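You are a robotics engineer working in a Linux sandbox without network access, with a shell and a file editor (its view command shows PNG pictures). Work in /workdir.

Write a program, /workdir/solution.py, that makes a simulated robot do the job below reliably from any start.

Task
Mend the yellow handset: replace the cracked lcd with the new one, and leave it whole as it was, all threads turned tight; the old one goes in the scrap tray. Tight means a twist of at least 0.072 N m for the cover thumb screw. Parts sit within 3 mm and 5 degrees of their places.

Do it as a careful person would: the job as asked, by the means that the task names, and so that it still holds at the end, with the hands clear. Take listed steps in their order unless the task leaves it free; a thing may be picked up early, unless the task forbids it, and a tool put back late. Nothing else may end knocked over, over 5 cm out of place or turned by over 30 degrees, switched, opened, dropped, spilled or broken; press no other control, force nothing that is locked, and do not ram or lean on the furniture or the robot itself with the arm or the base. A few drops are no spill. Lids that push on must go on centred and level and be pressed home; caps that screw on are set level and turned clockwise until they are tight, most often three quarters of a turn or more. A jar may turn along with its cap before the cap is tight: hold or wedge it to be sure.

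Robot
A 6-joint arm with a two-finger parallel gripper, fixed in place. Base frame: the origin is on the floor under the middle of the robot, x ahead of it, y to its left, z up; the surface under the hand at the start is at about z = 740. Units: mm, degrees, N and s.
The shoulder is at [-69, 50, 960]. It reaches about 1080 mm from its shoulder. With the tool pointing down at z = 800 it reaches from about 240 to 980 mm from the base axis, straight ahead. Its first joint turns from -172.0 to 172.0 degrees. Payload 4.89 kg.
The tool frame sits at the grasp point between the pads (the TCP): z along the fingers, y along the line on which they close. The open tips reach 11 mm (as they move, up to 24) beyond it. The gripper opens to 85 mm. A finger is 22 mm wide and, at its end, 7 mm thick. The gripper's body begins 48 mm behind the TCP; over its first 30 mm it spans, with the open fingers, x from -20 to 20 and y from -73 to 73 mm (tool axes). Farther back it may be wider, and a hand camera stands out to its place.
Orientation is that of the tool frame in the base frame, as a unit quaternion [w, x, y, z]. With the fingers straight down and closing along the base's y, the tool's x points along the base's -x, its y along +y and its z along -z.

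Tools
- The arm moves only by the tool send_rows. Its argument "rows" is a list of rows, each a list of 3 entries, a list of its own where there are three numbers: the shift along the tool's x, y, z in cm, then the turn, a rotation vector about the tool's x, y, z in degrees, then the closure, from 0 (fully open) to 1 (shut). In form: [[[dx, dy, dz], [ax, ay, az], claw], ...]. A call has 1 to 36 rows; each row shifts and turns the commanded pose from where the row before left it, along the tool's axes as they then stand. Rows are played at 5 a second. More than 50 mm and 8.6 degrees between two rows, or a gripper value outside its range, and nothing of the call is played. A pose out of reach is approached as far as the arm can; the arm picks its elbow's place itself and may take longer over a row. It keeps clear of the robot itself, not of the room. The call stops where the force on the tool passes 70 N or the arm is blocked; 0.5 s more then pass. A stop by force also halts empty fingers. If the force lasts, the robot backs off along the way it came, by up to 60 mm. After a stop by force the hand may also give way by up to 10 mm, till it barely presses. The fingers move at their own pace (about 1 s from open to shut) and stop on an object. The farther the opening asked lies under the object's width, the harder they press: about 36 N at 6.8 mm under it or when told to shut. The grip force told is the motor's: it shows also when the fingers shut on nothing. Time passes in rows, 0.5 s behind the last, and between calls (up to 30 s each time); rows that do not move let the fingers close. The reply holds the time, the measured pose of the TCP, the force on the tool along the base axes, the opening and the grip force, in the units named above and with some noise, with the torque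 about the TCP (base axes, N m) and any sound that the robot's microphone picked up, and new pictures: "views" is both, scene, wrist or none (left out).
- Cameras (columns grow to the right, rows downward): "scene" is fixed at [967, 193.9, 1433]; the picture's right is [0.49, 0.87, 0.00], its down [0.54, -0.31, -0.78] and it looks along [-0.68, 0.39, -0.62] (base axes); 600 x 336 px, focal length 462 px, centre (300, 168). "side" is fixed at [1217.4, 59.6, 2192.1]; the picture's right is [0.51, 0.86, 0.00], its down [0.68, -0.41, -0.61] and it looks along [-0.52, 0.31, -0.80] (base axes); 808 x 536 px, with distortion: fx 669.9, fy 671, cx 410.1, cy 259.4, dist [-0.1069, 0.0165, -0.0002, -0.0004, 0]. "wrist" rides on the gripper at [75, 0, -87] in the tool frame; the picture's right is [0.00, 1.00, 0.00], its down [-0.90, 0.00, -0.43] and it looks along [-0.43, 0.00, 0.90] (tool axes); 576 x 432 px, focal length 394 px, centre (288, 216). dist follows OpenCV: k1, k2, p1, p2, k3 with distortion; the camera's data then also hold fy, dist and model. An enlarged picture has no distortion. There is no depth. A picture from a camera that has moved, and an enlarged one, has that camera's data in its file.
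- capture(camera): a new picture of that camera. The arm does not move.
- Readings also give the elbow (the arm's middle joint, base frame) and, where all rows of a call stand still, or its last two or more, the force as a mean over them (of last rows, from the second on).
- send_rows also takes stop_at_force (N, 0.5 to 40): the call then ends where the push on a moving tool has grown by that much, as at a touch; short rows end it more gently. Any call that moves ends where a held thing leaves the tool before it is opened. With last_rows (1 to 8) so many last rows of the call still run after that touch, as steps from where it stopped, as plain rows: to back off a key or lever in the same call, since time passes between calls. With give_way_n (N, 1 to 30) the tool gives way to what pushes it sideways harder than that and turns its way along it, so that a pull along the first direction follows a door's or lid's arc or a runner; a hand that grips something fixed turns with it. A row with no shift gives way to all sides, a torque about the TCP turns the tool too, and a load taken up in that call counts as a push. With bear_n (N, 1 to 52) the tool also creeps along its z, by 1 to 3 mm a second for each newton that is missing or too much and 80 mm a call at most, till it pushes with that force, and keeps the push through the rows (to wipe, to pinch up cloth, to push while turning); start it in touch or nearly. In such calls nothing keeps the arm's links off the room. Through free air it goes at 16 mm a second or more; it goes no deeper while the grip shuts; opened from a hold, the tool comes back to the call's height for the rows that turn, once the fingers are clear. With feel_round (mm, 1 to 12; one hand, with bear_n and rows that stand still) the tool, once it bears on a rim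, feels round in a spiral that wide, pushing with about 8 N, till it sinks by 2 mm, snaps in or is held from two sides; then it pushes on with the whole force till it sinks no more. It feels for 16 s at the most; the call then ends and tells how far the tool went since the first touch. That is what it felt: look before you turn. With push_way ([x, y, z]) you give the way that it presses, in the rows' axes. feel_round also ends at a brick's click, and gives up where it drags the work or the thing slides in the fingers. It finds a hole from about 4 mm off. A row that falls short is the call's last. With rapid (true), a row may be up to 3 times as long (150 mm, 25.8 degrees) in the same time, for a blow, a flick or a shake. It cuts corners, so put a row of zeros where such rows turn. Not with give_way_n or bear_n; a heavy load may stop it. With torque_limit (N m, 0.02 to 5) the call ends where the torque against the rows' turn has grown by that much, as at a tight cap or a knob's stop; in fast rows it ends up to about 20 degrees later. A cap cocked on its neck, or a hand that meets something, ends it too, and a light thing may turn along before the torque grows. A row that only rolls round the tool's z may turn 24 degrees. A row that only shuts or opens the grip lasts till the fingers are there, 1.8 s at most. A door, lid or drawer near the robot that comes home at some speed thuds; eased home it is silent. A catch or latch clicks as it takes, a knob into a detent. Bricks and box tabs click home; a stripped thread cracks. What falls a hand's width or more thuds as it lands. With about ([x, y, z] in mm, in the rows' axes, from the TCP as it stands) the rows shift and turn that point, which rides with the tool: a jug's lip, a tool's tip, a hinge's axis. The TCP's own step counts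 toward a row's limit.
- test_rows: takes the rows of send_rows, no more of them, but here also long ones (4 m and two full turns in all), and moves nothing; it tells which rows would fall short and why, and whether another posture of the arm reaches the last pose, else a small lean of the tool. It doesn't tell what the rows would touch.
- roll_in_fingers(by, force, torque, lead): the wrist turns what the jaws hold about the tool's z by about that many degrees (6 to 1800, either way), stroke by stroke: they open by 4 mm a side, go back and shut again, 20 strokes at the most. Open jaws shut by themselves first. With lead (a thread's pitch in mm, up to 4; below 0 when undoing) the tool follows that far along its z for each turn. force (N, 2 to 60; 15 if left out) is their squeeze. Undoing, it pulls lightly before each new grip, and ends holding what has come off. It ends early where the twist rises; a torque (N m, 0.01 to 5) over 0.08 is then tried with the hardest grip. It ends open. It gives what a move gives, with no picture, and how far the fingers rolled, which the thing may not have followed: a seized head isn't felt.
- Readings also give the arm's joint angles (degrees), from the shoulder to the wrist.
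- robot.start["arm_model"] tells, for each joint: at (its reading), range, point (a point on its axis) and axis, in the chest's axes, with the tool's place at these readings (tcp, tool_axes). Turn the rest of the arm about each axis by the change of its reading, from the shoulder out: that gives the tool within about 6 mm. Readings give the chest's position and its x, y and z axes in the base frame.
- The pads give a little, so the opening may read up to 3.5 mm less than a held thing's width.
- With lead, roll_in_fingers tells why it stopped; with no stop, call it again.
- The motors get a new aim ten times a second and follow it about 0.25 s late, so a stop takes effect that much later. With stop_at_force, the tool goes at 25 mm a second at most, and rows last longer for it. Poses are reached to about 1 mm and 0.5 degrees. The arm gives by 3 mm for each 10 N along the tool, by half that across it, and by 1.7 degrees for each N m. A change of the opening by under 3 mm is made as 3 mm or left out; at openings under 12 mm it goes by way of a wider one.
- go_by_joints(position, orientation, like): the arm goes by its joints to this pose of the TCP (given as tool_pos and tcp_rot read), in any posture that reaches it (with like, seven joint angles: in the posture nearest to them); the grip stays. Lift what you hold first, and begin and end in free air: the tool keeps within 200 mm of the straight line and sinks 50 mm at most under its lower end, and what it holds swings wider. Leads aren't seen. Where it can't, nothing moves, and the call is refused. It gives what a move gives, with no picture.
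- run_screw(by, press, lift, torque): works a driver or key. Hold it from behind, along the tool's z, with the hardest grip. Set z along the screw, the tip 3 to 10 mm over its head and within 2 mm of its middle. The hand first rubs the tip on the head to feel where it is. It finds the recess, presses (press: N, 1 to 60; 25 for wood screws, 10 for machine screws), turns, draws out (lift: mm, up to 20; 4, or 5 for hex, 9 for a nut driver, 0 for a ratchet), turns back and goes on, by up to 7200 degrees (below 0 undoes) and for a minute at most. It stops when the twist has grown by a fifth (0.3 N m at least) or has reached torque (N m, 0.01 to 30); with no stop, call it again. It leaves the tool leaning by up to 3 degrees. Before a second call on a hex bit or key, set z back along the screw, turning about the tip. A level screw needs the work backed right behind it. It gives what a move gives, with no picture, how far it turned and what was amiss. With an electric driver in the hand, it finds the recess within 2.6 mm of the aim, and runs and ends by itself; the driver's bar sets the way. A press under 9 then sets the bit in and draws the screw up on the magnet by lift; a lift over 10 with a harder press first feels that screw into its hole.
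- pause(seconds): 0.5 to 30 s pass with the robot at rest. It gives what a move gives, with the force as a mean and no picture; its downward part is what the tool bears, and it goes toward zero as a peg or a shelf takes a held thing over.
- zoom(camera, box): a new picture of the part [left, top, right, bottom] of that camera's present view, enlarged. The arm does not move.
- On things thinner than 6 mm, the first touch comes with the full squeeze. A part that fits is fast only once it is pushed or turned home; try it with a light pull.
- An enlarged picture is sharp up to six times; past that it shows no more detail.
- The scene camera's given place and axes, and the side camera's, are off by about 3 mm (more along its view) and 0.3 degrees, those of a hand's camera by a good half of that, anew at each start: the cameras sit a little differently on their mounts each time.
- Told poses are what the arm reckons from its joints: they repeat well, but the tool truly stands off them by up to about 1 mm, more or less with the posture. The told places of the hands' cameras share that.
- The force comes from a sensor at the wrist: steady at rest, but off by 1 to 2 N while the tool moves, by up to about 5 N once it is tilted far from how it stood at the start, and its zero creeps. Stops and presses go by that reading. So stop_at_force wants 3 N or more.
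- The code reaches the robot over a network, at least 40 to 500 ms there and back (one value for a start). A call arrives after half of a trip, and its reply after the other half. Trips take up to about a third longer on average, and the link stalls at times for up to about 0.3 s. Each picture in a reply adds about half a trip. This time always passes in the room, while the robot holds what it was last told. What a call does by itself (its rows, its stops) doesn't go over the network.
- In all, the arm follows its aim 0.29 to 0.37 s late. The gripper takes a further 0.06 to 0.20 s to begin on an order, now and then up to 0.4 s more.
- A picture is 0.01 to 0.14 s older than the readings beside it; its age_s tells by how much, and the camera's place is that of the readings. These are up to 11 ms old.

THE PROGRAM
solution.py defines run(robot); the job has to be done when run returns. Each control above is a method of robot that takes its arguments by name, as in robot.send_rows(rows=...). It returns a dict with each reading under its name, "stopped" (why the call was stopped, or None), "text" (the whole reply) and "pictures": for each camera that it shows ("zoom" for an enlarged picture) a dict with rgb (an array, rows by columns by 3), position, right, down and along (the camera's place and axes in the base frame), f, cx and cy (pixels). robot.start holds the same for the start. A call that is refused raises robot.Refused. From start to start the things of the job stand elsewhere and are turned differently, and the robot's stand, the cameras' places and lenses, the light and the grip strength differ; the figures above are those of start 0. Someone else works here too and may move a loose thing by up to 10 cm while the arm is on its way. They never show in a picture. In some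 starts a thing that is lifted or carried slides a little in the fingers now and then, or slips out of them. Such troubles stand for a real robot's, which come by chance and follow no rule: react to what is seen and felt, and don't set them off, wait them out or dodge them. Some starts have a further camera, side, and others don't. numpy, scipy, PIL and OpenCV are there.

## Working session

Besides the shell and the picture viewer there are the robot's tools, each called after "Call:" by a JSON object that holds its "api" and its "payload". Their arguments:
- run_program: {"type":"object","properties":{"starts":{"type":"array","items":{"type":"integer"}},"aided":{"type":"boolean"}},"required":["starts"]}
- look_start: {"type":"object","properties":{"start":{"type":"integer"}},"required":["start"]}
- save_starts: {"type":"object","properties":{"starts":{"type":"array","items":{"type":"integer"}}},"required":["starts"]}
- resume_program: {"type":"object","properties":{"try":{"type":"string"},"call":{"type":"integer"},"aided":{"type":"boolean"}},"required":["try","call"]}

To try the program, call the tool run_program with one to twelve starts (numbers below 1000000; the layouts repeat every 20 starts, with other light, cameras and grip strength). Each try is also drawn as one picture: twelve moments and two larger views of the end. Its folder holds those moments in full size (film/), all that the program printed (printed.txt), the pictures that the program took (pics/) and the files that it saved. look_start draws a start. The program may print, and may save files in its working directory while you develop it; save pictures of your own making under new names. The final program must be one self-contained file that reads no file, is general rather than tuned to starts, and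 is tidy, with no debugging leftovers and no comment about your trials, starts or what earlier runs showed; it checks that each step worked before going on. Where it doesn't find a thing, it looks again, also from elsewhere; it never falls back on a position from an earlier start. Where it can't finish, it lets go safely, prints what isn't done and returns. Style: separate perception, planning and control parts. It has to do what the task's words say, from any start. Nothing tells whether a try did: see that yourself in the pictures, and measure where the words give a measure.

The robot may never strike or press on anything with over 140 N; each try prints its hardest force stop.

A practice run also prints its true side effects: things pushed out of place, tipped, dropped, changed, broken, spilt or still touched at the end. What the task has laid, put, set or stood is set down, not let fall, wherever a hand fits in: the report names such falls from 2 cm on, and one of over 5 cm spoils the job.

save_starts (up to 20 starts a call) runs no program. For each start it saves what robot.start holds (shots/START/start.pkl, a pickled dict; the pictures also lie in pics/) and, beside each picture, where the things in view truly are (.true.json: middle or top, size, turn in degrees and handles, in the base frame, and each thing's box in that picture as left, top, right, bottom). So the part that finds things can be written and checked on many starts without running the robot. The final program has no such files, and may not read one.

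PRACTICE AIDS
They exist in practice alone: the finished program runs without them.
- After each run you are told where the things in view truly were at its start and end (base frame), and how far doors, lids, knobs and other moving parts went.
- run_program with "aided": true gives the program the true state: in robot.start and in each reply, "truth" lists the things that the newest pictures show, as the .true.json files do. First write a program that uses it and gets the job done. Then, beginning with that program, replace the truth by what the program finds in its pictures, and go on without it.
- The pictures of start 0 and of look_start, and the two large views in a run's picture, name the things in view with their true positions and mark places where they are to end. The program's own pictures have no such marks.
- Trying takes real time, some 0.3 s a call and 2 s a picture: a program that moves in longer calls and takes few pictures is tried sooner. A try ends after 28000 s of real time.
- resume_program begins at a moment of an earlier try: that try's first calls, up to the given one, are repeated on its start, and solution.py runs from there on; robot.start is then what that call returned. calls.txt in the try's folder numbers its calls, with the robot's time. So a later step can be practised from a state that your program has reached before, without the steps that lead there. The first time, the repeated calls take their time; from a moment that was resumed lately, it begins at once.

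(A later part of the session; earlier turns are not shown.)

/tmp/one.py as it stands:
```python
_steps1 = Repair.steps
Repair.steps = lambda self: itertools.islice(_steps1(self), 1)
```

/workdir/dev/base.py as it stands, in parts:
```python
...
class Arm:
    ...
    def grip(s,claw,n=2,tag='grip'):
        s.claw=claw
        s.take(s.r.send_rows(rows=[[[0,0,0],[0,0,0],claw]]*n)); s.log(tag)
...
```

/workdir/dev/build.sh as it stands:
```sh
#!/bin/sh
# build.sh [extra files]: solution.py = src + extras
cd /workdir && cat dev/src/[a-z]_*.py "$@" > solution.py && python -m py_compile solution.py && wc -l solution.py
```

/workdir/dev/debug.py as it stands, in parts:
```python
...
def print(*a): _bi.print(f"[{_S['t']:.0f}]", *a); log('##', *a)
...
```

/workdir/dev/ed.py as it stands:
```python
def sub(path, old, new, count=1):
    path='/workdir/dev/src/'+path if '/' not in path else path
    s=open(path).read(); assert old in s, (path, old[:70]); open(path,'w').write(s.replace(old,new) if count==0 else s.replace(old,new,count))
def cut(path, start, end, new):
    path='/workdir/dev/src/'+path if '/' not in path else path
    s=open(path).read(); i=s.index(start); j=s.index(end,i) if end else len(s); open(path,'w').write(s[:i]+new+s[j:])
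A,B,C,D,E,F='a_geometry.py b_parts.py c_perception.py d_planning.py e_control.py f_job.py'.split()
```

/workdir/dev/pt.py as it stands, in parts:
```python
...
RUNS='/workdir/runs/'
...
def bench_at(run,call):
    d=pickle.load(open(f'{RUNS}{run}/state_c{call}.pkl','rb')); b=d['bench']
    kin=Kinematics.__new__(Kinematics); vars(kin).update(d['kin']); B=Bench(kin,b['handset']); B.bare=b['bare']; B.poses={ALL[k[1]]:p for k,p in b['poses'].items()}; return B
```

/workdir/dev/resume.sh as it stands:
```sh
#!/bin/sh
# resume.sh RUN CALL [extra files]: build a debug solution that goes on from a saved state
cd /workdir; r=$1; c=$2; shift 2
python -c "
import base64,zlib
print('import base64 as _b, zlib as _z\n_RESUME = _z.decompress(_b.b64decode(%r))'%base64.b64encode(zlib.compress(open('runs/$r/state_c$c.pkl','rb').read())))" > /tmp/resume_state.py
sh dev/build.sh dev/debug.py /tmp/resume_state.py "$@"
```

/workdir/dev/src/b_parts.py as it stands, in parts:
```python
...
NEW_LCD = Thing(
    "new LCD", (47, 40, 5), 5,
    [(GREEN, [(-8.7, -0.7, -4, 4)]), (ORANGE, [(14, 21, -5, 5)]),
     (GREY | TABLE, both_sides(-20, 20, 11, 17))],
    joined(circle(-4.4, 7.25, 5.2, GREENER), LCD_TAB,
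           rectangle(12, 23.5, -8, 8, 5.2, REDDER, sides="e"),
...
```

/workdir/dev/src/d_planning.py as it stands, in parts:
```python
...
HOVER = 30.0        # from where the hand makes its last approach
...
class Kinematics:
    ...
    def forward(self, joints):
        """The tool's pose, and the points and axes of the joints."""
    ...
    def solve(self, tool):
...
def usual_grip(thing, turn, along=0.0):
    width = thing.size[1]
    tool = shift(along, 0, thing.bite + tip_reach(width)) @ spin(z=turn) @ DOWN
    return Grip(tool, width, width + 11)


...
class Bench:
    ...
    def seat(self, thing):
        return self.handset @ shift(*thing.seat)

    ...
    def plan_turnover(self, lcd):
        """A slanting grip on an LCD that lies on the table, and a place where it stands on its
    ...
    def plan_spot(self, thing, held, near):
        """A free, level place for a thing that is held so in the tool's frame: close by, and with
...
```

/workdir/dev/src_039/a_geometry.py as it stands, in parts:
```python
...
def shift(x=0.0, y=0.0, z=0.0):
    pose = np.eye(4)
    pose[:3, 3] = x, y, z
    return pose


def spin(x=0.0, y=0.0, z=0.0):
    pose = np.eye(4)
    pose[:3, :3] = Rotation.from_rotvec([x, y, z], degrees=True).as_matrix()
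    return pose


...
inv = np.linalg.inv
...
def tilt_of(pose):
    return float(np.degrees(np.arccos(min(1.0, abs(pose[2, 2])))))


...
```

```bash
cd /workdir; cat > /tmp/to.py <<'E'
exec(open('/workdir/dev/pt.py').read())
import re,sys
for st in range(100,112):
    run=f'040_start{st}'
    calls=[int(m) for m in re.findall(r'STATE c(\d+)',open(RUNS+run+'/log.txt').read())]
    B=bench_at(run,calls[-1]); lcd=NEW_LCD.reverse
    B.poses.pop(NEW_LCD,None); B.poses.pop(lcd,None)
    sp=B.plan_spot(NEW_LCD,inv(usual_grip(NEW_LCD,0).tool),B.handset@shift(150,-80,0))
    B.poses[lcd]=sp@spin(z=st*37)
    t=time.time(); r=B.plan_turnover(lcd)
    if r is None: print(st,None,time.time()-t); continue
    g,pl=r; out=[]
    for tool in (B.poses[lcd]@g.tool, pl@g.tool):
        j=B.kinematics.solve(tool); out.append(f"lean {tilt_of(tool):.0f} j {j.round()} z {(B.kinematics.forward(j)[1][4:,2]-740).round()}")
    print(st,f"{time.time()-t:.1f}",*out)
E
python /tmp/to.py
```

```text
100 0.2 lean 40 j [ 41.  61.   0.  57.  94. 123. 128.] z [250. 250. 133.] lean 66 j [11. 56.  0. 79. 98. 31. 49.] z [181. 181.  81.]
101 0.3 lean 40 j [  17.   49.    0.   81.  107.   56. -128.] z [249. 249. 134.] lean 66 j [ 45.  75.   0.  35.  55. 136. -28.] z [202. 202.  81.]
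102 0.3 lean 40 j [  28.   69.    0.   36.   71.   69. -153.] z [267. 267. 133.] lean 66 j [ 15.  56.   0.  85. 123.  25.  70.] z [153. 153.  80.]
103 0.2 lean 40 j [ 85.  40.   0. 105. 137. 129. 103.] z [224. 224. 133.] lean 66 j [ 45.  44.   0. 103.  98.  38.  35.] z [196. 196.  80.]
104 0.2 lean 40 j [ 14.  39.   0. 132. 197.  59. -46.] z [166. 166. 134.] lean 66 j [ 40.  69.   0.  45.  51. 116. -12.] z [210. 210.  80.]
105 0.2 lean 40 j [ 10.  41.   0. 104. 141.  50. -96.] z [217. 217. 133.] lean 66 j [ 44.  63.   0.  60.  76. 143. -36.] z [195. 195.  81.]
106 0.2 lean 40 j [  17.   54.    0.   70.   98.   58. -132.] z [252. 252. 133.] lean 66 j [ 47.  63.   0.  64.  97. 152. -56.] z [172. 172.  81.]
107 0.2 lean 40 j [  30.   52.    0.   70.   87.   71. -155.] z [268. 268. 133.] lean 66 j [ 59.  55.   0.  87. 120. 154. -66.] z [158. 158.  81.]
108 0.2 lean 40 j [ 25.  42.   0. 133. 214.  83.  -8.] z [146. 146. 133.] lean 66 j [31. 72.  0. 38. 44. 95. -2.] z [213. 213.  81.]
109 0.2 lean 40 j [  12.   40.    0.   95.   99.   72. -157.] z [270. 270. 134.] lean 66 j [ 40.  57.   0.  72.  71. 129. -21.] z [206. 206.  80.]
110 0.3 lean 40 j [ 18.  39.   0. 110. 147.  50. -93.] z [213. 213. 133.] lean 66 j [21. 68.  0. 48. 54. 62. 14.] z [210. 210.  80.]
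111 0.2 lean 40 j [ 34.  41.   0. 117. 176. 126.  61.] z [179. 179. 133.] lean 66 j [ 4. 57.  0. 72. 68. 57. 17.] z [209. 209.  81.]
```

```bash
cd /workdir; for s in 107 104 105 111 106 102; do echo $s; grep STATE runs/040_start$s/log.txt | tail -4; done; grep STATE runs/040_start106/log.txt | head -5; sh dev/resume.sh 040_start107 359 /tmp/one.py
```

```text
107
[ 788.6 c314] === STATE c314 step 7
[ 807.8 c328] === STATE c328 step 8
[ 836.5 c341] === STATE c341 step 8
[ 872.3 c359] === STATE c359 step 8
104
[ 631.5 c242] === STATE c242 step 6
[ 692.4 c261] === STATE c261 step 6
[ 755.0 c284] === STATE c284 step 7
[ 791.5 c300] === STATE c300 step 7
105
[ 752.9 c270] === STATE c270 step 6
[ 802.5 c285] === STATE c285 step 6
[ 862.5 c304] === STATE c304 step 7
[ 898.5 c320] === STATE c320 step 7
111
[ 656.7 c258] === STATE c258 step 6
[ 708.6 c281] === STATE c281 step 7
[ 741.1 c297] === STATE c297 step 7
[ 799.8 c319] === STATE c319 step 7
106
[2831.5 c1543] === STATE c1543 step 6
[2880.0 c1557] === STATE c1557 step 6
[2935.0 c1580] === STATE c1580 step 7
[2973.5 c1596] === STATE c1596 step 7
102
[ 806.9 c308] === STATE c308 step 6
[ 826.6 c314] === STATE c314 step 6
[ 847.9 c320] === STATE c320 step 6
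[ 866.8 c326] === STATE c326 step 6
[   0.0 c0] === STATE c0 step 0
[  31.4 c13] === STATE c13 step 1
[  66.7 c27] === STATE c27 step 2
[ 409.6 c210] === STATE c210 step 2
[ 657.9 c360] === STATE c360 step 2
2217 solution.py
```

Call:
{"api": "resume_program", "payload": {"try": "040_start107", "call": 359, "aided": true}}

```text
start 107: the program crashed; ended at 892 s after 14 calls; force stops 0; side effects: none; picture: runs/041_start107/film.png
truly, at the start (base frame, mm): new lcd middle [403.0, 494.0, 742.0], turned 77.0 degrees; handset chassis middle [240.0, 605.0, 768.0], turned 0.0 degrees; handset back cover middle [240.0, 605.0, 778.0], turned 0.0 degrees; handset front cover middle [240.0, 605.0, 770.0], turned 0.0 degrees; cover thumb screw middle [184.0, 605.0, 784.0], turned 0.0 degrees; cover thumb screw middle [293.0, 605.0, 784.0], turned 0.0 degrees; scrap top [440.0, 720.0, 744.0], turned 0.0 degrees; screw stand middle [240.0, 720.0, 746.0], turned 0.0 degrees; parts rest middle [430.0, 590.0, 746.0], turned 0.0 degrees; parts rest middle [40.0, 695.0, 746.0], turned 0.0 degrees; scrap tray middle [440.0, 720.0, 752.0], turned 0.0 degrees
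truly, at the end (base frame, mm): new lcd middle [305.0, 538.0, 748.0], turned -2.0 degrees; handset main board middle [76.0, 480.0, 742.0], turned 0.0 degrees; handset chassis middle [120.0, 373.0, 747.0], turned 0.0 degrees; handset battery middle [118.0, 373.0, 755.0], turned 0.0 degrees; handset back cover middle [239.0, 496.0, 745.0], turned -1.0 degrees; handset front cover middle [240.0, 605.0, 770.0], turned 0.0 degrees; handset camera middle [158.0, 373.0, 756.0], turned 0.0 degrees; cover thumb screw middle [223.0, 720.0, 753.0], turned 125.0 degrees; cover thumb screw middle [257.0, 720.0, 753.0], turned 102.0 degrees; cracked lcd middle [416.0, 701.0, 746.0], turned -2.0 degrees; scrap top [440.0, 720.0, 744.0], turned 0.0 degrees; parts rest middle [430.0, 590.0, 746.0], turned 0.0 degrees; screw stand middle [240.0, 720.0, 746.0], turned 0.0 degrees; scrap tray middle [440.0, 720.0, 752.0], turned 0.0 degrees; parts rest middle [40.0, 695.0, 746.0], turned 0.0 degrees; leaflet middle [240.0, 964.0, 873.0], turned 0.0 degrees
Traceback (most recent call last):
  File "solution.py", line 2212, in run
    try: _run(_Robot(robot))
         ~~~~^^^^^^^^^^^^^^^
  File "solution.py", line 2081, in run
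    repair.persist(name, step)
    ~~~~~~~~~~~~~~^^^^^^^^^^^^
  File "solution.py", line 2060, in persist
    return step()
  File "solution.py", line 1691, in <lambda>
    yield f"fitting the {thing.name}", lambda: self.put_in(thing)
                                               ~~~~~~~~~~~^^^^^^^
  File "solution.py", line 2159, in g
    log('>', name, *map(d, a)); r = f(self, *a, **k)
                                    ~^^^^^^^^^^^^^^^
  File "solution.py", line 1779, in put_in
    self.turn_over(thing.reverse)
    ~~~~~~~~~~~~~~^^^^^^^^^^^^^^^
  File "solution.py", line 2159, in g
    log('>', name, *map(d, a)); r = f(self, *a, **k)
                                    ~^^^^^^^^^^^^^^^
  File "solution.py", line 1669, in turn_over
    return self.move_to_table(lcd)
           ~~~~~~~~~~~~~~~~~~^^^^^
  File "solution.py", line 1662, in move_to_table
    self.pick_anyhow(thing)
    ~~~~~~~~~~~~~~~~^^^^^^^
  File "solution.py", line 1654, in pick_anyhow
    grip = self.grip_on(thing)
  File "solution.py", line 1650, in grip_on
    return self.bench.plan_grip(thing, pose, self.along_handset(), to_seat)
           ~~~~~~~~~~~~~~~~~~~~^^^^^^^^^^^^^^^^^^^^^^^^^^^^^^^^^^^^^^^^^^^^
  File "solution.py", line 2159, in g
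    log('>', name, *map(d, a)); r = f(self, *a, **k)
                                    ~^^^^^^^^^^^^^^^
  File "solution.py", line 1053, in plan_grip
    return next((grip for _, grip in choices if feasible(grip)), None)
  File "solution.py", line 1053, in <genexpr>
    return next((grip for _, grip in choices if feasible(grip)), None)
                                                ~~~~~~~~^^^^^^
  File "solution.py", line 1041, in feasible
    needed = [tool, tool @ shift(z=-HOVER)] + [self.seat(thing) @ grip.tool] * to_seat
                                               ~~~~~~~~~^^^^^^^
  File "solution.py", line 909, in seat
    return self.handset @ shift(*thing.seat)
                          ~~~~~^^^^^^^^^^^^^
TypeError: <run_path>.shift() argument after * must be an iterable, not NoneType
```

```bash
cd /workdir; python - <<'E'
exec(open('/workdir/dev/ed.py').read())
sub(D,"""            needed = [tool, tool @ shift(z=-HOVER)] + [self.seat(thing) @ grip.tool] * to_seat
""","""            needed = [tool, tool @ shift(z=-HOVER)] + ([self.seat(thing) @ grip.tool] if to_seat else [])
""")
E
grep -v '^\[.*p=' runs/041_start107/log.txt | cut -c1-170 | head -50; sh dev/resume.sh 040_start107 359 /tmp/one.py
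```

```text
[ 872.3 c359] === STATE c359 step 8
[ 872.3 c359] > make_safe
[ 872.3 c359] > let_go
[ 875.2 c361] === STATE c361 step 8
[ 875.2 c361] > put_in new LCD
[ 875.2 c361] > locate new LCD
[ 878.1 c363]   view v096 wrist
[ 880.9 c365]   view v097 wrist
[ 880.9 c365]       fit new LCD ['v096', 'v097'] [257.32 605.33 745.84] y0.03 t-1.4,-0.0 sup 0.18 seen 0.79
[ 883.7 c367]   view v098 wrist
[ 886.3 c369]   view v099 wrist
[ 886.3 c369]       fit upturned LCD ['v098', 'v099'] [265.68 605.63 745.19] y-0.15 t0.2,1.3 sup 0.43 seen 0.50
[ 889.4 c371]   view v100 wrist
[ 892.0 c373]   view v101 wrist
[ 892.0 c373]       fit upturned LCD ['v100', 'v101'] [304.84 537.92 745.07] y-2.13 t-16.0,0.3 sup 1.00 seen 0.63
[ 892.0 c373]       fit upturned LCD ['v100', 'v101'] [308.36 540.04 745.3 ] y91.52 t4.6,8.7 sup 0.79 seen 0.62
[ 892.0 c373]       fit upturned LCD ['v100', 'v101'] [304.84 537.92 745.08] y177.87 t16.0,-0.3 sup 1.00 seen 0.63
[ 892.0 c373]       fit upturned LCD ['v100', 'v101'] [307.88 541.33 744.42] y-91.04 t2.9,-15.6 sup 0.77 seen 0.62
[ 892.0 c373]       fit upturned LCD ['v100', 'v101'] [305.43 539.05 748.85] y-2.30 t-16.2,13.8 sup 0.71 seen 0.63
[ 892.0 c373]       fit upturned LCD ['v100', 'v101'] [307.88 541.33 744.41] y88.98 t-2.9,15.6 sup 0.77 seen 0.62
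[ 892.0 c373]       fit upturned LCD ['v100', 'v101'] [305.43 539.05 748.85] y-2.30 t-16.2,13.8 sup 0.71 seen 0.63
[ 892.0 c373]       fit upturned LCD ['v100', 'v101'] [307.88 541.33 744.41] y88.98 t-2.9,15.6 sup 0.77 seen 0.62
[ 892.0 c373]       fit upturned LCD ['v100', 'v101'] [299.17 540.99 753.6 ] y-1.81 t-13.4,-3.4 sup 0.68 seen 0.63
[ 892.0 c373]       fit upturned LCD ['v100', 'v101'] [307.47 539.91 746.37] y90.66 t2.1,10.6 sup 0.80 seen 0.62
[ 892.0 c373]       fit upturned LCD ['v100', 'v101'] [299.17 540.99 753.61] y-1.82 t-13.4,-3.4 sup 0.68 seen 0.63
[ 892.0 c373]       fit upturned LCD ['v100', 'v101'] [308.09 545.81 746.64] y87.21 t11.0,13.1 sup 0.44 seen 0.62
[ 892.0 c373]       fit upturned LCD ['v100', 'v101'] [296.35 539.46 758.51] y176.74 t14.5,5.6 sup 0.68 seen 0.63
[ 892.0 c373]       fit upturned LCD ['v100', 'v101'] [299.56 535.98 759.88] y-91.92 t5.7,-15.0 sup 0.64 seen 0.62
[ 892.0 c373]       fit upturned LCD ['v100', 'v101'] [291.98 544.75 765.5 ] y-1.82 t-15.7,-10.1 sup 0.67 seen 0.63
[ 892.0 c373]       fit upturned LCD ['v100', 'v101'] [299.45 546.39 759.04] y88.36 t-1.4,12.1 sup 0.55 seen 0.62
[ 892.0 c373]       fit upturned LCD ['v100', 'v101'] [304.17 537.21 761.59] y9.46 t4.7,32.8 sup 0.61 seen 0.63
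[ 892.0 c373]       fit upturned LCD ['v100', 'v101'] [296.01 537.14 769.71] y86.66 t10.1,10.9 sup 0.44 seen 0.62
[ 892.0 c373]       fit upturned LCD ['v100', 'v101'] [285.7  548.72 775.96] y-0.76 t-4.4,-5.5 sup 0.52 seen 0.63
[ 892.0 c373]       fit upturned LCD ['v100', 'v101'] [294.26 549.34 767.42] y89.76 t-6.0,5.1 sup 0.52 seen 0.62
[ 892.0 c373]       fit upturned LCD ['v100', 'v101'] [294.81 532.87 774.33] y7.40 t3.5,24.7 sup 0.51 seen 0.63
[ 892.0 c373]       fit upturned LCD ['v100', 'v101'] [297.06 537.51 776.9 ] y103.13 t30.5,-7.8 sup 0.36 seen 0.62
[ 892.0 c373]       fit upturned LCD ['v100', 'v101'] [285.71 548.71 775.95] y-0.75 t-4.3,-5.5 sup 0.52 seen 0.63
[ 892.0 c373]       fit upturned LCD ['v100', 'v101'] [290.55 551.05 773.78] y93.37 t-17.9,16.0 sup 0.38 seen 0.88
[ 892.0 c373]       fit short parts rest ['v100', 'v101'] [403.8  541.35 739.72] y3.74 t0.0,-0.0 sup 0.09 seen 0.79
[ 892.0 c373]       fit short parts rest ['v100', 'v101'] [399.29 563.58 739.72] y152.27 t-0.0,0.0 sup 0.06 seen 0.57
[ 892.0 c373]       fit short parts rest ['v100', 'v101'] [370.   607.96 739.72] y-128.17 t0.0,0.0 sup 0.04 seen 0.46
[ 892.0 c373]       fit long parts rest ['v100', 'v101'] [350.75 496.37 739.72] y-137.64 t0.0,0.0 sup 0.03 seen 0.60
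[ 892.0 c373]       fit long parts rest ['v100', 'v101'] [366.78 559.   739.72] y-150.40 t0.0,0.0 sup 0.05 seen 0.78
[ 892.0 c373]       fit screw stand ['v100', 'v101'] [252.06 568.84 739.72] y19.61 t-0.0,-0.0 sup 0.13 seen 1.00
[ 892.0 c373]       fit screw stand ['v100', 'v101'] [295.59 569.93 739.72] y15.24 t-0.0,-0.0 sup 0.13 seen 1.00
[ 892.0 c373]       fit screw stand ['v100', 'v101'] [226.19 599.61 739.72] y10.53 t0.0,-0.0 sup 0.08 seen 0.66
[ 892.0 c373]       fit screw stand ['v100', 'v101'] [295.57 570.41 739.72] y14.13 t0.0,-0.0 sup 0.15 seen 1.00
[ 892.0 c373]       fit screw stand ['v100', 'v101'] [253.99 571.73 739.72] y19.34 t0.0,-0.0 sup 0.15 seen 1.00
[ 892.0 c373]       fit screw stand ['v100', 'v101'] [312.6  633.27 739.72] y135.47 t0.0,0.0 sup 0.12 seen 0.69
[ 892.0 c373] < locate upturned LCD [304.84 537.92 745.07] y-2.13 t-16.0,0.3 truth [305.0, 538.0, 748.0] y-2.0 t164
2217 solution.py
```

Call:
{"api": "resume_program", "payload": {"try": "040_start107", "call": 359, "aided": true}}

```text
start 107: the program ran to its end; ended at 1146 s after 115 calls; force stops 0; side effects: none; picture: runs/042_start107/film.png
truly, at the start (base frame, mm): new lcd middle [403.0, 494.0, 742.0], turned 77.0 degrees; handset chassis middle [240.0, 605.0, 768.0], turned 0.0 degrees; handset back cover middle [240.0, 605.0, 778.0], turned 0.0 degrees; handset front cover middle [240.0, 605.0, 770.0], turned 0.0 degrees; cover thumb screw middle [184.0, 605.0, 784.0], turned 0.0 degrees; cover thumb screw middle [293.0, 605.0, 784.0], turned 0.0 degrees; scrap top [440.0, 720.0, 744.0], turned 0.0 degrees; screw stand middle [240.0, 720.0, 746.0], turned 0.0 degrees; parts rest middle [430.0, 590.0, 746.0], turned 0.0 degrees; parts rest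 middle [40.0, 695.0, 746.0], turned 0.0 degrees; scrap tray middle [440.0, 720.0, 752.0], turned 0.0 degrees
truly, at the end (base frame, mm): new lcd middle [262.0, 605.0, 764.0], turned 0.0 degrees; handset main board middle [76.0, 480.0, 742.0], turned 0.0 degrees; handset chassis middle [120.0, 373.0, 747.0], turned 0.0 degrees; handset battery middle [118.0, 373.0, 755.0], turned 0.0 degrees; handset back cover middle [239.0, 494.0, 745.0], turned -3.0 degrees; handset front cover middle [240.0, 605.0, 770.0], turned 0.0 degrees; handset camera middle [158.0, 373.0, 756.0], turned 0.0 degrees; cover thumb screw middle [223.0, 720.0, 753.0], turned 125.0 degrees; cover thumb screw middle [257.0, 720.0, 753.0], turned 102.0 degrees; cracked lcd middle [416.0, 701.0, 746.0], turned -2.0 degrees; scrap top [440.0, 720.0, 744.0], turned 0.0 degrees; screw stand middle [240.0, 720.0, 746.0], turned 0.0 degrees; parts rest middle [430.0, 590.0, 746.0], turned 0.0 degrees; scrap tray middle [440.0, 720.0, 752.0], turned 0.0 degrees; parts rest middle [40.0, 695.0, 746.0], turned 0.0 degrees; leaflet middle [240.0, 964.0, 873.0], turned 0.0 degrees
[936] While fitting the new LCD: the new LCD lay upside down.
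[986] While fitting the new LCD: the new LCD lay upside down.
[1028] While fitting the new LCD: it slipped out of the fingers.
[1093] While fitting the new LCD: the new LCD had to be laid flat first.
[1140] The handset is mended.
```

```bash
cd /workdir; grep -v 'fit ' runs/042_start107/log.txt | awk -F'[][]' '{split($2,a," "); if (a[1]>935 && a[1]<1030) print}' | cut -c1-200 | grep -v view | head -70
```

```text
[ 936.4 c385] p=[480.5 494.6 792.8] e=[0.4 1.1 0. ] 0.3     send_rows4  j6=-52.5 F=[-0.1, -0.4, -1.4] Tz=-0.01 gap=58.1 ff=0.0 
[ 936.4 c385] < set_down True 
[ 936.4 c385] ## While fitting the new LCD: the new LCD lay upside down.
[ 936.4 c385] === STATE c385 step 8
[ 936.4 c385] > make_safe
[ 936.4 c385] > let_go
[ 937.7 c386] p=[480.5 494.6 792.8] e=[0.4 1.1 0. ] 0.3     send_rows1  j6=-52.5 F=[0.3, -0.2, -1.4] Tz=-0.01 gap=68.8 ff=0.0 
[ 939.3 c387] p=[480.  495.3 822.8] e=[-0.1  1.8  0. ] 0.3     send_rows4  j6=-52.4 F=[0.1, -1.1, -1.2] Tz=-0.01 gap=68.8 ff=0.0 
[ 939.3 c387] > put_in new LCD
[ 939.3 c387] > locate new LCD
[ 943.1 c388] p=[469.9 455.1 849.4] e=[ 0.4  1.2 -0.3] 0.0     send_rows13  j6=35.1 F=[0.6, -0.2, -1.4] Tz=-0.01 gap=84.7 ff=0.0 
[ 945.7 c390] p=[468.7 535.5 849.2] e=[-0.3  1.6 -0.5] 0.1     send_rows4  j6=40.8 F=[0.8, -1.1, -0.9] Tz=0.0 gap=84.7 ff=0.1 
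[ 948.5 c392] p=[469.9 455.5 849.5] e=[ 0.4  1.6 -0.2] 0.1     send_rows4  j6=35.0 F=[0.0, -0.3, -1.2] Tz=0.01 gap=84.7 ff=0.0 
[ 951.1 c394] p=[469.1 535.4 849.5] e=[ 0.1  1.5 -0.2] 0.1     send_rows4  j6=40.8 F=[0.5, -0.8, -1.5] Tz=0.01 gap=84.7 ff=0.1 
[ 952.1 c395] < locate upturned LCD [480.77 494.1  739.72] y0.12 t0.0,0.0 truth [480.0, 494.0, 742.0] y0.0 t180
[ 952.1 c395] > turn_over upturned LCD
[ 952.1 c395] > plan_turnover upturned LCD
[ 952.1 c395] > plan_spot upturned LCD [ 0.    0.   23.44] y0.00 t0.0,0.0 [480.77 494.1  739.72] y0.12 t0.0,0.0
[ 952.1 c395] < plan_spot [480.08 493.07 739.72] y0.00 t0.0,0.0 
[ 952.1 c395] < plan_turnover ('[ 6.19  0.   24.79] y180.00 t0.0,-40.0', 65.99999999999997, '[460.48 509.44 762.81] y140.12 t-0.0,66.0')
[ 952.1 c395] > pick upturned LCD Grip([ 6.19  0.   24.79] y180.00 t0.0,-40.0 w40 o51)
[ 960.4 c396] p=[506.7 495.7 787.8] e=[0.5 1.5 0.3] 0.2     send_rows29  j6=-156.4 F=[2.9, 0.5, -3.3] Tz=0.14 gap=50.9 ff=0.0 
[ 960.4 c396] > confirm upturned LCD
[ 961.4 c397] < confirm [480.26 494.06 739.71] y-0.00 t-0.0,-0.0 
[ 962.8 c398] p=[496.1 495.9 775.1] e=[ 0.6  1.8 -0.1] 0.3     send_rows3  j6=-156.1 F=[2.9, 0.7, -3.3] Tz=0.13 gap=50.9 ff=0.0 
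[ 963.8 c399] p=[495.7 493.5 775.2] e=[ 0.2 -0.6 -0. ] 0.3     send_rows1  j6=-156.7 F=[3.1, 0.4, -2.9] Tz=0.14 gap=50.9 ff=0.1 
[ 966.4 c400] p=[486.4 493.7 764.5] e=[-0.1 -0.4 -0. ] 0.2     send_rows9 {'stop_at_force': 4} j6=-156.4 F=[3.1, 0.6, -2.8] Tz=0.16 gap=50.9 ff=0.0 
[ 968.6 c401] p=[486.5 493.7 764.7] e=[ 0.  -0.4  0.2] 0.2     send_rows1  j6=-156.4 F=[3.0, 0.7, 0.2] Tz=0.18 gap=39.9 ff=33.8 
[ 968.6 c401] > lift_clear
[ 974.2 c402] p=[486.7 493.9 786.7] e=[ 0.2 -0.2 -0. ] 0.3     send_rows24 {'stop_at_force': 4.5} j6=-156.4 F=[2.9, 0.4, -4.1] Tz=0.11 gap=39.9 ff=34.1 
[ 974.2 c402] > check_load
[ 974.2 c402] < held [11.29 -0.   23.15] y180.00 t0.0,-40.0
[ 974.2 c402] > set_down [480.08 493.07 763.69] y-39.88 t-0.0,74.0
[ 978.8 c403] p=[459.6 509.4 785.3] e=[-0.7 -0.2  0.5] 0.1     send_rows19  j6=-68.4 F=[-2.2, -3.6, 3.0] Tz=0.49 gap=39.9 ff=34.0 
[ 978.8 c403] > check_load
[ 978.8 c403] < held [11.29 -0.   23.15] y180.00 t0.0,-40.0
[ 979.7 c404] p=[459.7 509.3 785.4] e=[-0.6 -0.3  0.6] 0.0     send_rows1  j6=-68.5 F=[-2.3, -3.8, 3.1] Tz=0.52 gap=39.9 ff=34.4 
[ 983.5 c405] p=[459.8 509.6 762.4] e=[-0.6  0.1  4.6] 0.1     send_rows17 {'stop_at_force': 3.5} j6=-68.4 F=[-2.5, -4.0, 3.9] Tz=0.58 gap=39.9 ff=33.6 stopped in row 16: the force on the tool changed
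[ 983.5 c405] > let_go
[ 984.6 c406] p=[459.7 509.6 762.4] e=[-0.7  0.1  0. ] 0.1     send_rows1  j6=-68.4 F=[-2.8, -4.2, 3.1] Tz=0.61 gap=50.9 ff=0.1 
[ 986.0 c407] p=[438.8 526.9 774.4] e=[-0.5 -0.2 -0.2] 0.1     send_rows3  j6=-63.7 F=[-2.5, -3.5, 2.8] Tz=0.51 gap=50.9 ff=0.1 
[ 986.0 c407] < set_down True 
[ 986.0 c407] ## While fitting the new LCD: the new LCD lay upside down.
[ 986.0 c407] === STATE c407 step 8
[ 986.0 c407] > make_safe
[ 986.0 c407] > let_go
[ 987.4 c408] p=[438.7 526.9 774.5] e=[-0.6 -0.2 -0.1] 0.1     send_rows1  j6=-63.7 F=[-2.3, -3.4, 2.8] Tz=0.48 gap=61.9 ff=0.0 
[ 988.7 c409] p=[418.4 544.3 787. ] e=[ 0.1 -0.4  0.2] 0.1     send_rows3  j6=-59.4 F=[-2.5, -4.4, 3.0] Tz=0.6 gap=61.9 ff=0.0 
[ 988.7 c409] > put_in new LCD
[ 988.7 c409] > locate new LCD
[ 995.9 c410] p=[445.3 469.8 849.3] e=[ 0.1  0.1 -0.4] -0.1     send_rows32  j6=77.8 F=[0.6, -0.7, -0.9] Tz=0.0 gap=85.1 ff=0.1 
[ 998.5 c412] p=[496.1 530.8 849. ] e=[-0.3 -0.4 -0.7] -0.1     send_rows4  j6=79.2 F=[0.4, -0.6, -1.4] Tz=0.0 gap=85.1 ff=0.1 
[1001.3 c414] p=[427.7 485.6 850.1] e=[-0.3 -0.2  0.4] 0.2     send_rows4  j6=81.9 F=[0.8, -0.7, -1.2] Tz=0.02 gap=85.1 ff=0.0 
[1003.9 c416] p=[481.3 544.6 849.3] e=[-0.2 -0.6 -0.4] 0.2     send_rows4  j6=82.8 F=[-0.2, -1.1, -0.8] Tz=-0.01 gap=85.1 ff=0.1 
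[1004.9 c417] < locate new LCD [463.36 507.07 739.72] y139.93 t0.0,0.0 truth [463.0, 507.0, 742.0] y140.0 t0
[1004.9 c417] > plan_grip new LCD [463.36 507.07 739.72] y139.93 t0.0,0.0 0.0028225898469607345 True
[1004.9 c417] < plan_grip Grip([ 0.    0.   23.44] y180.00 t0.0,-0.0 w40 o51) truth [463.0, 507.0, 742.0] y140.0 t0
[1004.9 c417] > pick new LCD Grip([ 0.    0.   23.44] y180.00 t0.0,-0.0 w40 o51)
[1009.0 c418] p=[463.4 507.  793.4] e=[ 0.  -0.1  0.2] -0.2     send_rows4  j6=79.7 F=[0.4, -0.1, -0.8] Tz=0.01 gap=51.3 ff=0.0 
[1009.0 c418] > confirm new LCD
[1010.0 c419] < confirm [463.35 507.04 739.72] y139.92 t0.0,0.0 truth [463.0, 507.0, 742.0] y140.0 t0
[1011.3 c420] p=[463.3 506.9 777.1] e=[-0.  -0.1 -0.1] -0.2     send_rows2  j6=79.7 F=[0.8, -0.4, -0.2] Tz=0.02 gap=51.3 ff=0.0 
[1013.8 c421] p=[463.4 507.2 763. ] e=[ 0.1  0.2 -0.1] -0.1     send_rows9 {'stop_at_force': 4} j6=79.8 F=[0.6, -0.4, -0.6] Tz=0.01 gap=51.3 ff=0.1 
[1015.9 c422] p=[463.4 507.3 763.1] e=[ 0.1  0.3 -0. ] -0.1     send_rows1  j6=79.8 F=[0.3, -0.1, -0.5] Tz=0.0 gap=39.9 ff=34.0 
[1015.9 c422] > lift_clear
[1021.2 c423] p=[463.3 507.4 784.3] e=[-0.   0.4 -0.8] -0.1     send_rows23 {'stop_at_force': 4.5} j6=79.8 F=[0.0, -0.5, -1.6] Tz=-0.01 gap=39.9 ff=33.5 
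[1021.2 c423] > check_load
[1022.2 c424] < held [-0.39  0.   23.39] y-179.85 t0.0,0.0
[1022.2 c424] > insert [262.57 605.06 760.72] y0.00 t0.0,0.0
[1028.5 c425] p=[277.1 597.8 811.6] e=[14.1 -7.3  0.5] -16.2     send_rows30  j6=-106.0 F=[0.8, 0.0, -1.2] Tz=-0.01 gap=33.1 ff=0.1 stopped in row 28: the held thing left the tool; the commanded pose 
```

View /workdir/runs/042_start107/film.png

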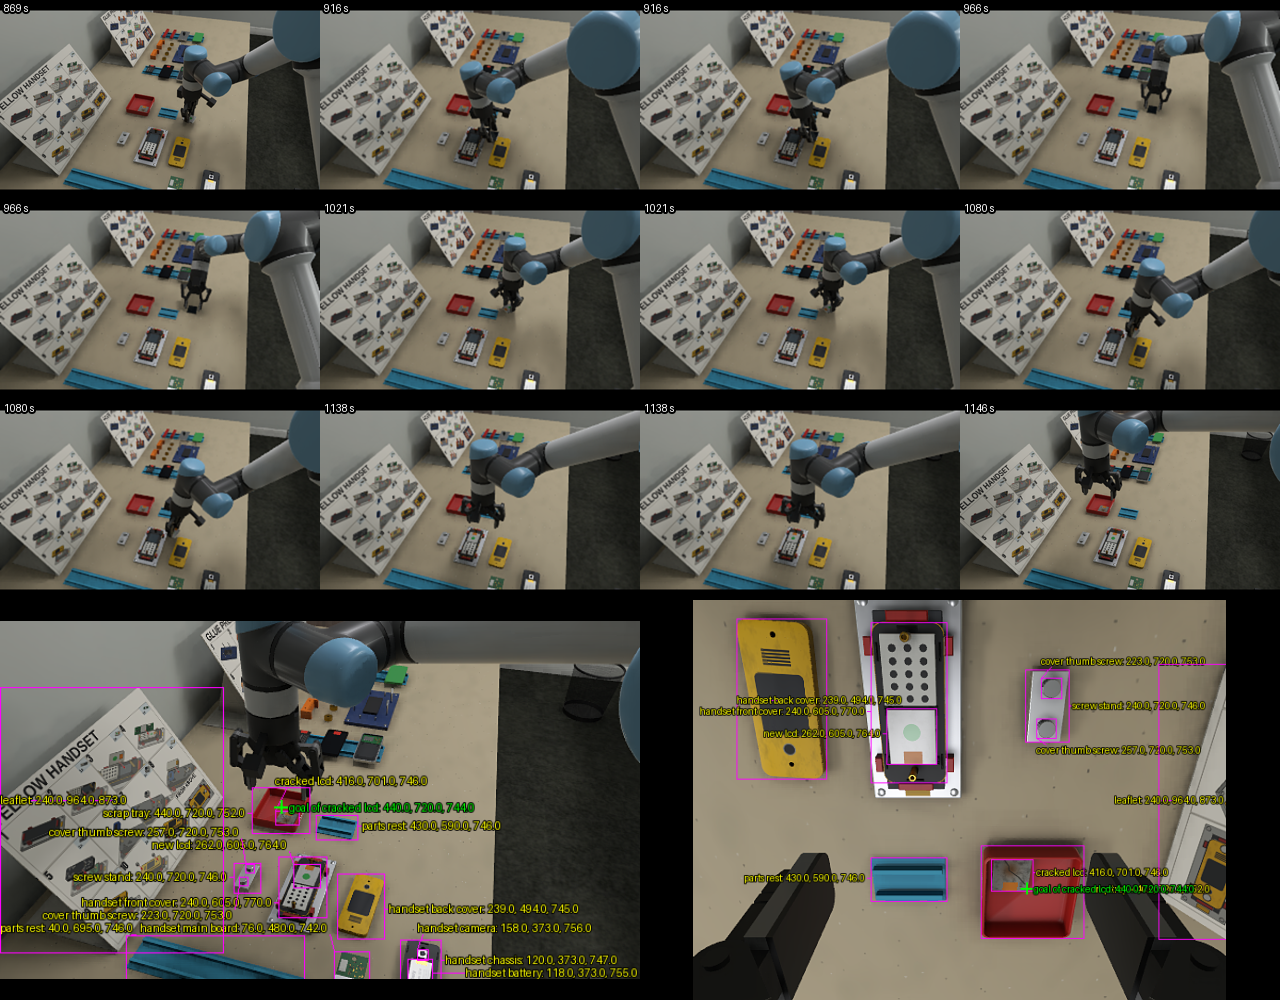

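```bash
cd /workdir; cat > dev/mresume.sh <<'E'
#!/bin/sh
# mresume.sh "RUN:CALL RUN:CALL ..." [extra files]: one debug solution for several saved states, chosen by the robot's time
cd /workdir; l=$1; shift
python - $l <<'P' > /tmp/resume_state.py
import base64,zlib,sys,pickle
d={}
for a in sys.argv[1:]:
    r,c=a.split(':'); raw=open(f'runs/{r}/state_c{c}.pkl','rb').read(); d[float(pickle.loads(raw)['S']['t'])]=base64.b64encode(zlib.compress(raw))
print('import base64 as _b, zlib as _z\n_STATES = %r'%d)
print('''_run2 = run
def run(robot):
    global _RESUME
    _RESUME = _z.decompress(_b.b64decode(_STATES[min(_STATES, key=lambda t: abs(t - robot.start['t']))])); _run2(robot)''')
P
sh dev/build.sh dev/debug.py /tmp/resume_state.py "$@"
E
for s in 101 103 104 111; do echo $s; grep STATE runs/039_start$s/log.txt | tail -3; tail -2 runs/039_start$s/printed.txt; done; grep -n 'STATE\|##' runs/040_start102/log.txt | tail -22 | cut -c1-150
```

```text
101
[ 508.9 c217] === STATE c217 step 4
[ 533.6 c228] === STATE c228 step 4
[ 558.6 c239] === STATE c239 step 4
[559] Not done, from taking off the back cover on: it went wrong again and again.
103
[ 561.1 c230] === STATE c230 step 4
[ 582.6 c241] === STATE c241 step 4
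[ 608.2 c252] === STATE c252 step 4
[608] Not done, from taking off the back cover on: it went wrong again and again.
104
[1275.9 c560] === STATE c560 step 11
[1303.7 c570] === STATE c570 step 11
[1333.6 c580] === STATE c580 step 11
[1334] Not done, from fitting the back cover on: it went wrong again and again.
111
[ 469.9 c215] === STATE c215 step 4
[ 492.7 c225] === STATE c225 step 4
[ 518.5 c235] === STATE c235 step 4
[518] Not done, from taking off the back cover on: it went wrong again and again.
744:[ 674.8 c266] === STATE c266 step 6
771:[ 694.9 c272] ## While taking off the main board: the main board had to be slid into the open first.
772:[ 694.9 c272] === STATE c272 step 6
799:[ 713.1 c278] ## While taking off the main board: the main board had to be slid into the open first.
800:[ 713.1 c278] === STATE c278 step 6
827:[ 731.3 c284] ## While taking off the main board: the main board had to be slid into the open first.
828:[ 731.3 c284] === STATE c284 step 6
855:[ 748.4 c290] ## While taking off the main board: the main board had to be slid into the open first.
856:[ 748.4 c290] === STATE c290 step 6
883:[ 767.6 c296] ## While taking off the main board: the main board had to be slid into the open first.
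884:[ 767.6 c296] === STATE c296 step 6
911:[ 787.5 c302] ## While taking off the main board: the main board had to be slid into the open first.
912:[ 787.5 c302] === STATE c302 step 6
939:[ 806.9 c308] ## While taking off the main board: the main board had to be slid into the open first.
940:[ 806.9 c308] === STATE c308 step 6
967:[ 826.6 c314] ## While taking off the main board: the main board had to be slid into the open first.
968:[ 826.6 c314] === STATE c314 step 6
995:[ 847.9 c320] ## While taking off the main board: the main board had to be slid into the open first.
996:[ 847.9 c320] === STATE c320 step 6
1023:[ 866.8 c326] ## While taking off the main board: the main board had to be slid into the open first.
1024:[ 866.8 c326] ## Not done, from taking off the main board on: it went wrong again and again.
1026:[ 866.8 c326] === STATE c326 step 6
```

```bash
cd /workdir; grep STATE runs/040_start102/log.txt | sed -n '12,18p'; sh dev/mresume.sh "040_start104:300 040_start102:254 039_start101:239 039_start103:252 039_start104:580 039_start111:235 040_start111:319 040_start105:320" /tmp/one.py
```

```text
[ 617.9 c244] === STATE c244 step 6
[ 632.4 c254] === STATE c254 step 6
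[ 655.7 c260] === STATE c260 step 6
[ 674.8 c266] === STATE c266 step 6
[ 694.9 c272] === STATE c272 step 6
[ 713.1 c278] === STATE c278 step 6
[ 731.3 c284] === STATE c284 step 6
2221 solution.py
```

Call:
{"api": "resume_program", "payload": {"try": "040_start104", "call": 300, "aided": true}}

```text
start 104: the program ran to its end; ended at 891 s after 38 calls; force stops 0; side effects: none; picture: runs/043_start104/film.png
truly, at the start (base frame, mm): new lcd middle [419.0, 397.0, 742.0], turned -50.0 degrees; handset chassis middle [340.0, 505.0, 768.0], turned 0.0 degrees; handset back cover middle [340.0, 505.0, 778.0], turned 0.0 degrees; handset front cover middle [340.0, 505.0, 770.0], turned 0.0 degrees; cover thumb screw middle [284.0, 505.0, 784.0], turned 0.0 degrees; cover thumb screw middle [393.0, 505.0, 784.0], turned 0.0 degrees; scrap top [540.0, 620.0, 744.0], turned 0.0 degrees; screw stand middle [340.0, 620.0, 746.0], turned 0.0 degrees; parts rest middle [140.0, 595.0, 746.0], turned 0.0 degrees; parts rest middle [530.0, 490.0, 746.0], turned 0.0 degrees; scrap tray middle [540.0, 620.0, 752.0], turned 0.0 degrees; leaflet middle [356.0, 862.0, 873.0], turned -1.0 degrees
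truly, at the end (base frame, mm): new lcd middle [419.0, 397.0, 742.0], turned -50.0 degrees; handset main board middle [176.0, 378.0, 742.0], turned 0.0 degrees; handset chassis middle [21.0, 477.0, 747.0], turned 0.0 degrees; handset back cover middle [344.0, 301.0, 745.0], turned 0.0 degrees; handset front cover middle [340.0, 505.0, 770.0], turned 0.0 degrees; cover thumb screw middle [323.0, 620.0, 753.0], turned 127.0 degrees; cover thumb screw middle [357.0, 620.0, 753.0], turned 133.0 degrees; cracked lcd middle [540.0, 620.0, 746.0], turned 1.0 degrees; scrap top [540.0, 620.0, 744.0], turned 0.0 degrees; scrap tray middle [540.0, 620.0, 752.0], turned 0.0 degrees; parts rest middle [530.0, 490.0, 746.0], turned 0.0 degrees; screw stand middle [340.0, 620.0, 746.0], turned 0.0 degrees; leaflet middle [356.0, 862.0, 873.0], turned -1.0 degrees; slim battery middle [825.0, 665.0, 754.0], turned 0.0 degrees; replacement screen middle [825.0, 578.0, 753.0], turned 0.0 degrees; parts rest middle [825.0, 575.0, 746.0], turned 0.0 degrees
[885] The handset is mended.
```

Call:
{"api": "resume_program", "payload": {"try": "040_start102", "call": 254, "aided": true}}

```text
start 102: the program ran to its end; ended at 837 s after 67 calls; force stops 0; side effects: hs rest a was pushed out of place; picture: runs/044_start102/film.png
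truly, at the start (base frame, mm): new lcd middle [582.0, 467.0, 754.0], turned 37.0 degrees; handset chassis middle [440.0, 555.0, 768.0], turned 0.0 degrees; handset back cover middle [440.0, 555.0, 778.0], turned 0.0 degrees; handset front cover middle [440.0, 555.0, 770.0], turned 0.0 degrees; cover thumb screw middle [384.0, 555.0, 784.0], turned 0.0 degrees; cover thumb screw middle [493.0, 555.0, 784.0], turned 0.0 degrees; scrap top [640.0, 670.0, 744.0], turned 0.0 degrees; parts rest middle [561.0, 439.0, 746.0], turned 0.0 degrees
truly, at the end (base frame, mm): new lcd middle [582.0, 467.0, 754.0], turned 37.0 degrees; handset main board middle [276.0, 439.0, 742.0], turned 0.0 degrees; handset chassis middle [277.0, 331.0, 747.0], turned 0.0 degrees; handset battery middle [276.0, 331.0, 755.0], turned 0.0 degrees; handset back cover middle [440.0, 443.0, 745.0], turned 4.0 degrees; handset front cover middle [440.0, 555.0, 770.0], turned 0.0 degrees; loudspeaker middle [236.0, 331.0, 756.0], turned 0.0 degrees; handset camera middle [316.0, 331.0, 756.0], turned 0.0 degrees; cover thumb screw middle [423.0, 670.0, 753.0], turned 128.0 degrees; cover thumb screw middle [457.0, 670.0, 753.0], turned 135.0 degrees; cracked lcd middle [462.0, 555.0, 764.0], turned 0.0 degrees; scrap top [640.0, 670.0, 744.0], turned 0.0 degrees; parts rest middle [183.0, 637.0, 746.0], turned -18.0 degrees; parts rest middle [561.0, 439.0, 746.0], turned 0.0 degrees; screw stand middle [440.0, 670.0, 746.0], turned 0.0 degrees
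[666] While taking off the main board: the main board had to be slid into the open first.
[721] While taking off the main board: the main board had to be slid into the open first.
[770] While taking off the main board: the main board had to be slid into the open first.
[832] The handset is mended.
```

Call:
{"api": "resume_program", "payload": {"try": "039_start103", "call": 252, "aided": true}}

```text
start 103: the program ran to its end; ended at 715 s after 38 calls; force stops 0; side effects: none; picture: runs/045_start103/film.png
truly, at the start (base frame, mm): new lcd middle [23.0, 630.0, 742.0], turned -123.0 degrees; handset chassis middle [103.0, 753.0, 768.0], turned -45.0 degrees; handset back cover middle [103.0, 753.0, 778.0], turned -45.0 degrees; handset front cover middle [103.0, 753.0, 770.0], turned -45.0 degrees; cover thumb screw middle [63.0, 793.0, 784.0], turned -45.0 degrees; cover thumb screw middle [140.0, 716.0, 784.0], turned -45.0 degrees; scrap top [325.0, 693.0, 744.0], turned -45.0 degrees
truly, at the end (base frame, mm): new lcd middle [23.0, 630.0, 742.0], turned -123.0 degrees; handset chassis middle [103.0, 753.0, 768.0], turned -45.0 degrees; handset battery middle [101.0, 754.0, 777.0], turned -45.0 degrees; handset back cover middle [36.0, 496.0, 745.0], turned -45.0 degrees; handset front cover middle [103.0, 753.0, 770.0], turned -45.0 degrees; loudspeaker middle [74.0, 782.0, 777.0], turned -45.0 degrees; handset camera middle [130.0, 726.0, 777.0], turned -45.0 degrees; cover thumb screw middle [171.0, 846.0, 753.0], turned 45.0 degrees; cover thumb screw middle [196.0, 823.0, 753.0], turned 47.0 degrees; scrap top [325.0, 693.0, 744.0], turned -45.0 degrees; parts rest middle [226.0, 608.0, 746.0], turned -45.0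 degrees; scrap tray middle [325.0, 693.0, 752.0], turned -45.0 degrees; screw stand middle [184.0, 834.0, 746.0], turned -45.0 degrees; open phone body middle [429.0, 394.0, 755.0], turned -45.0 degrees
[658] While taking off the back cover: it slipped out of the fingers.
[710] The handset is mended.
```

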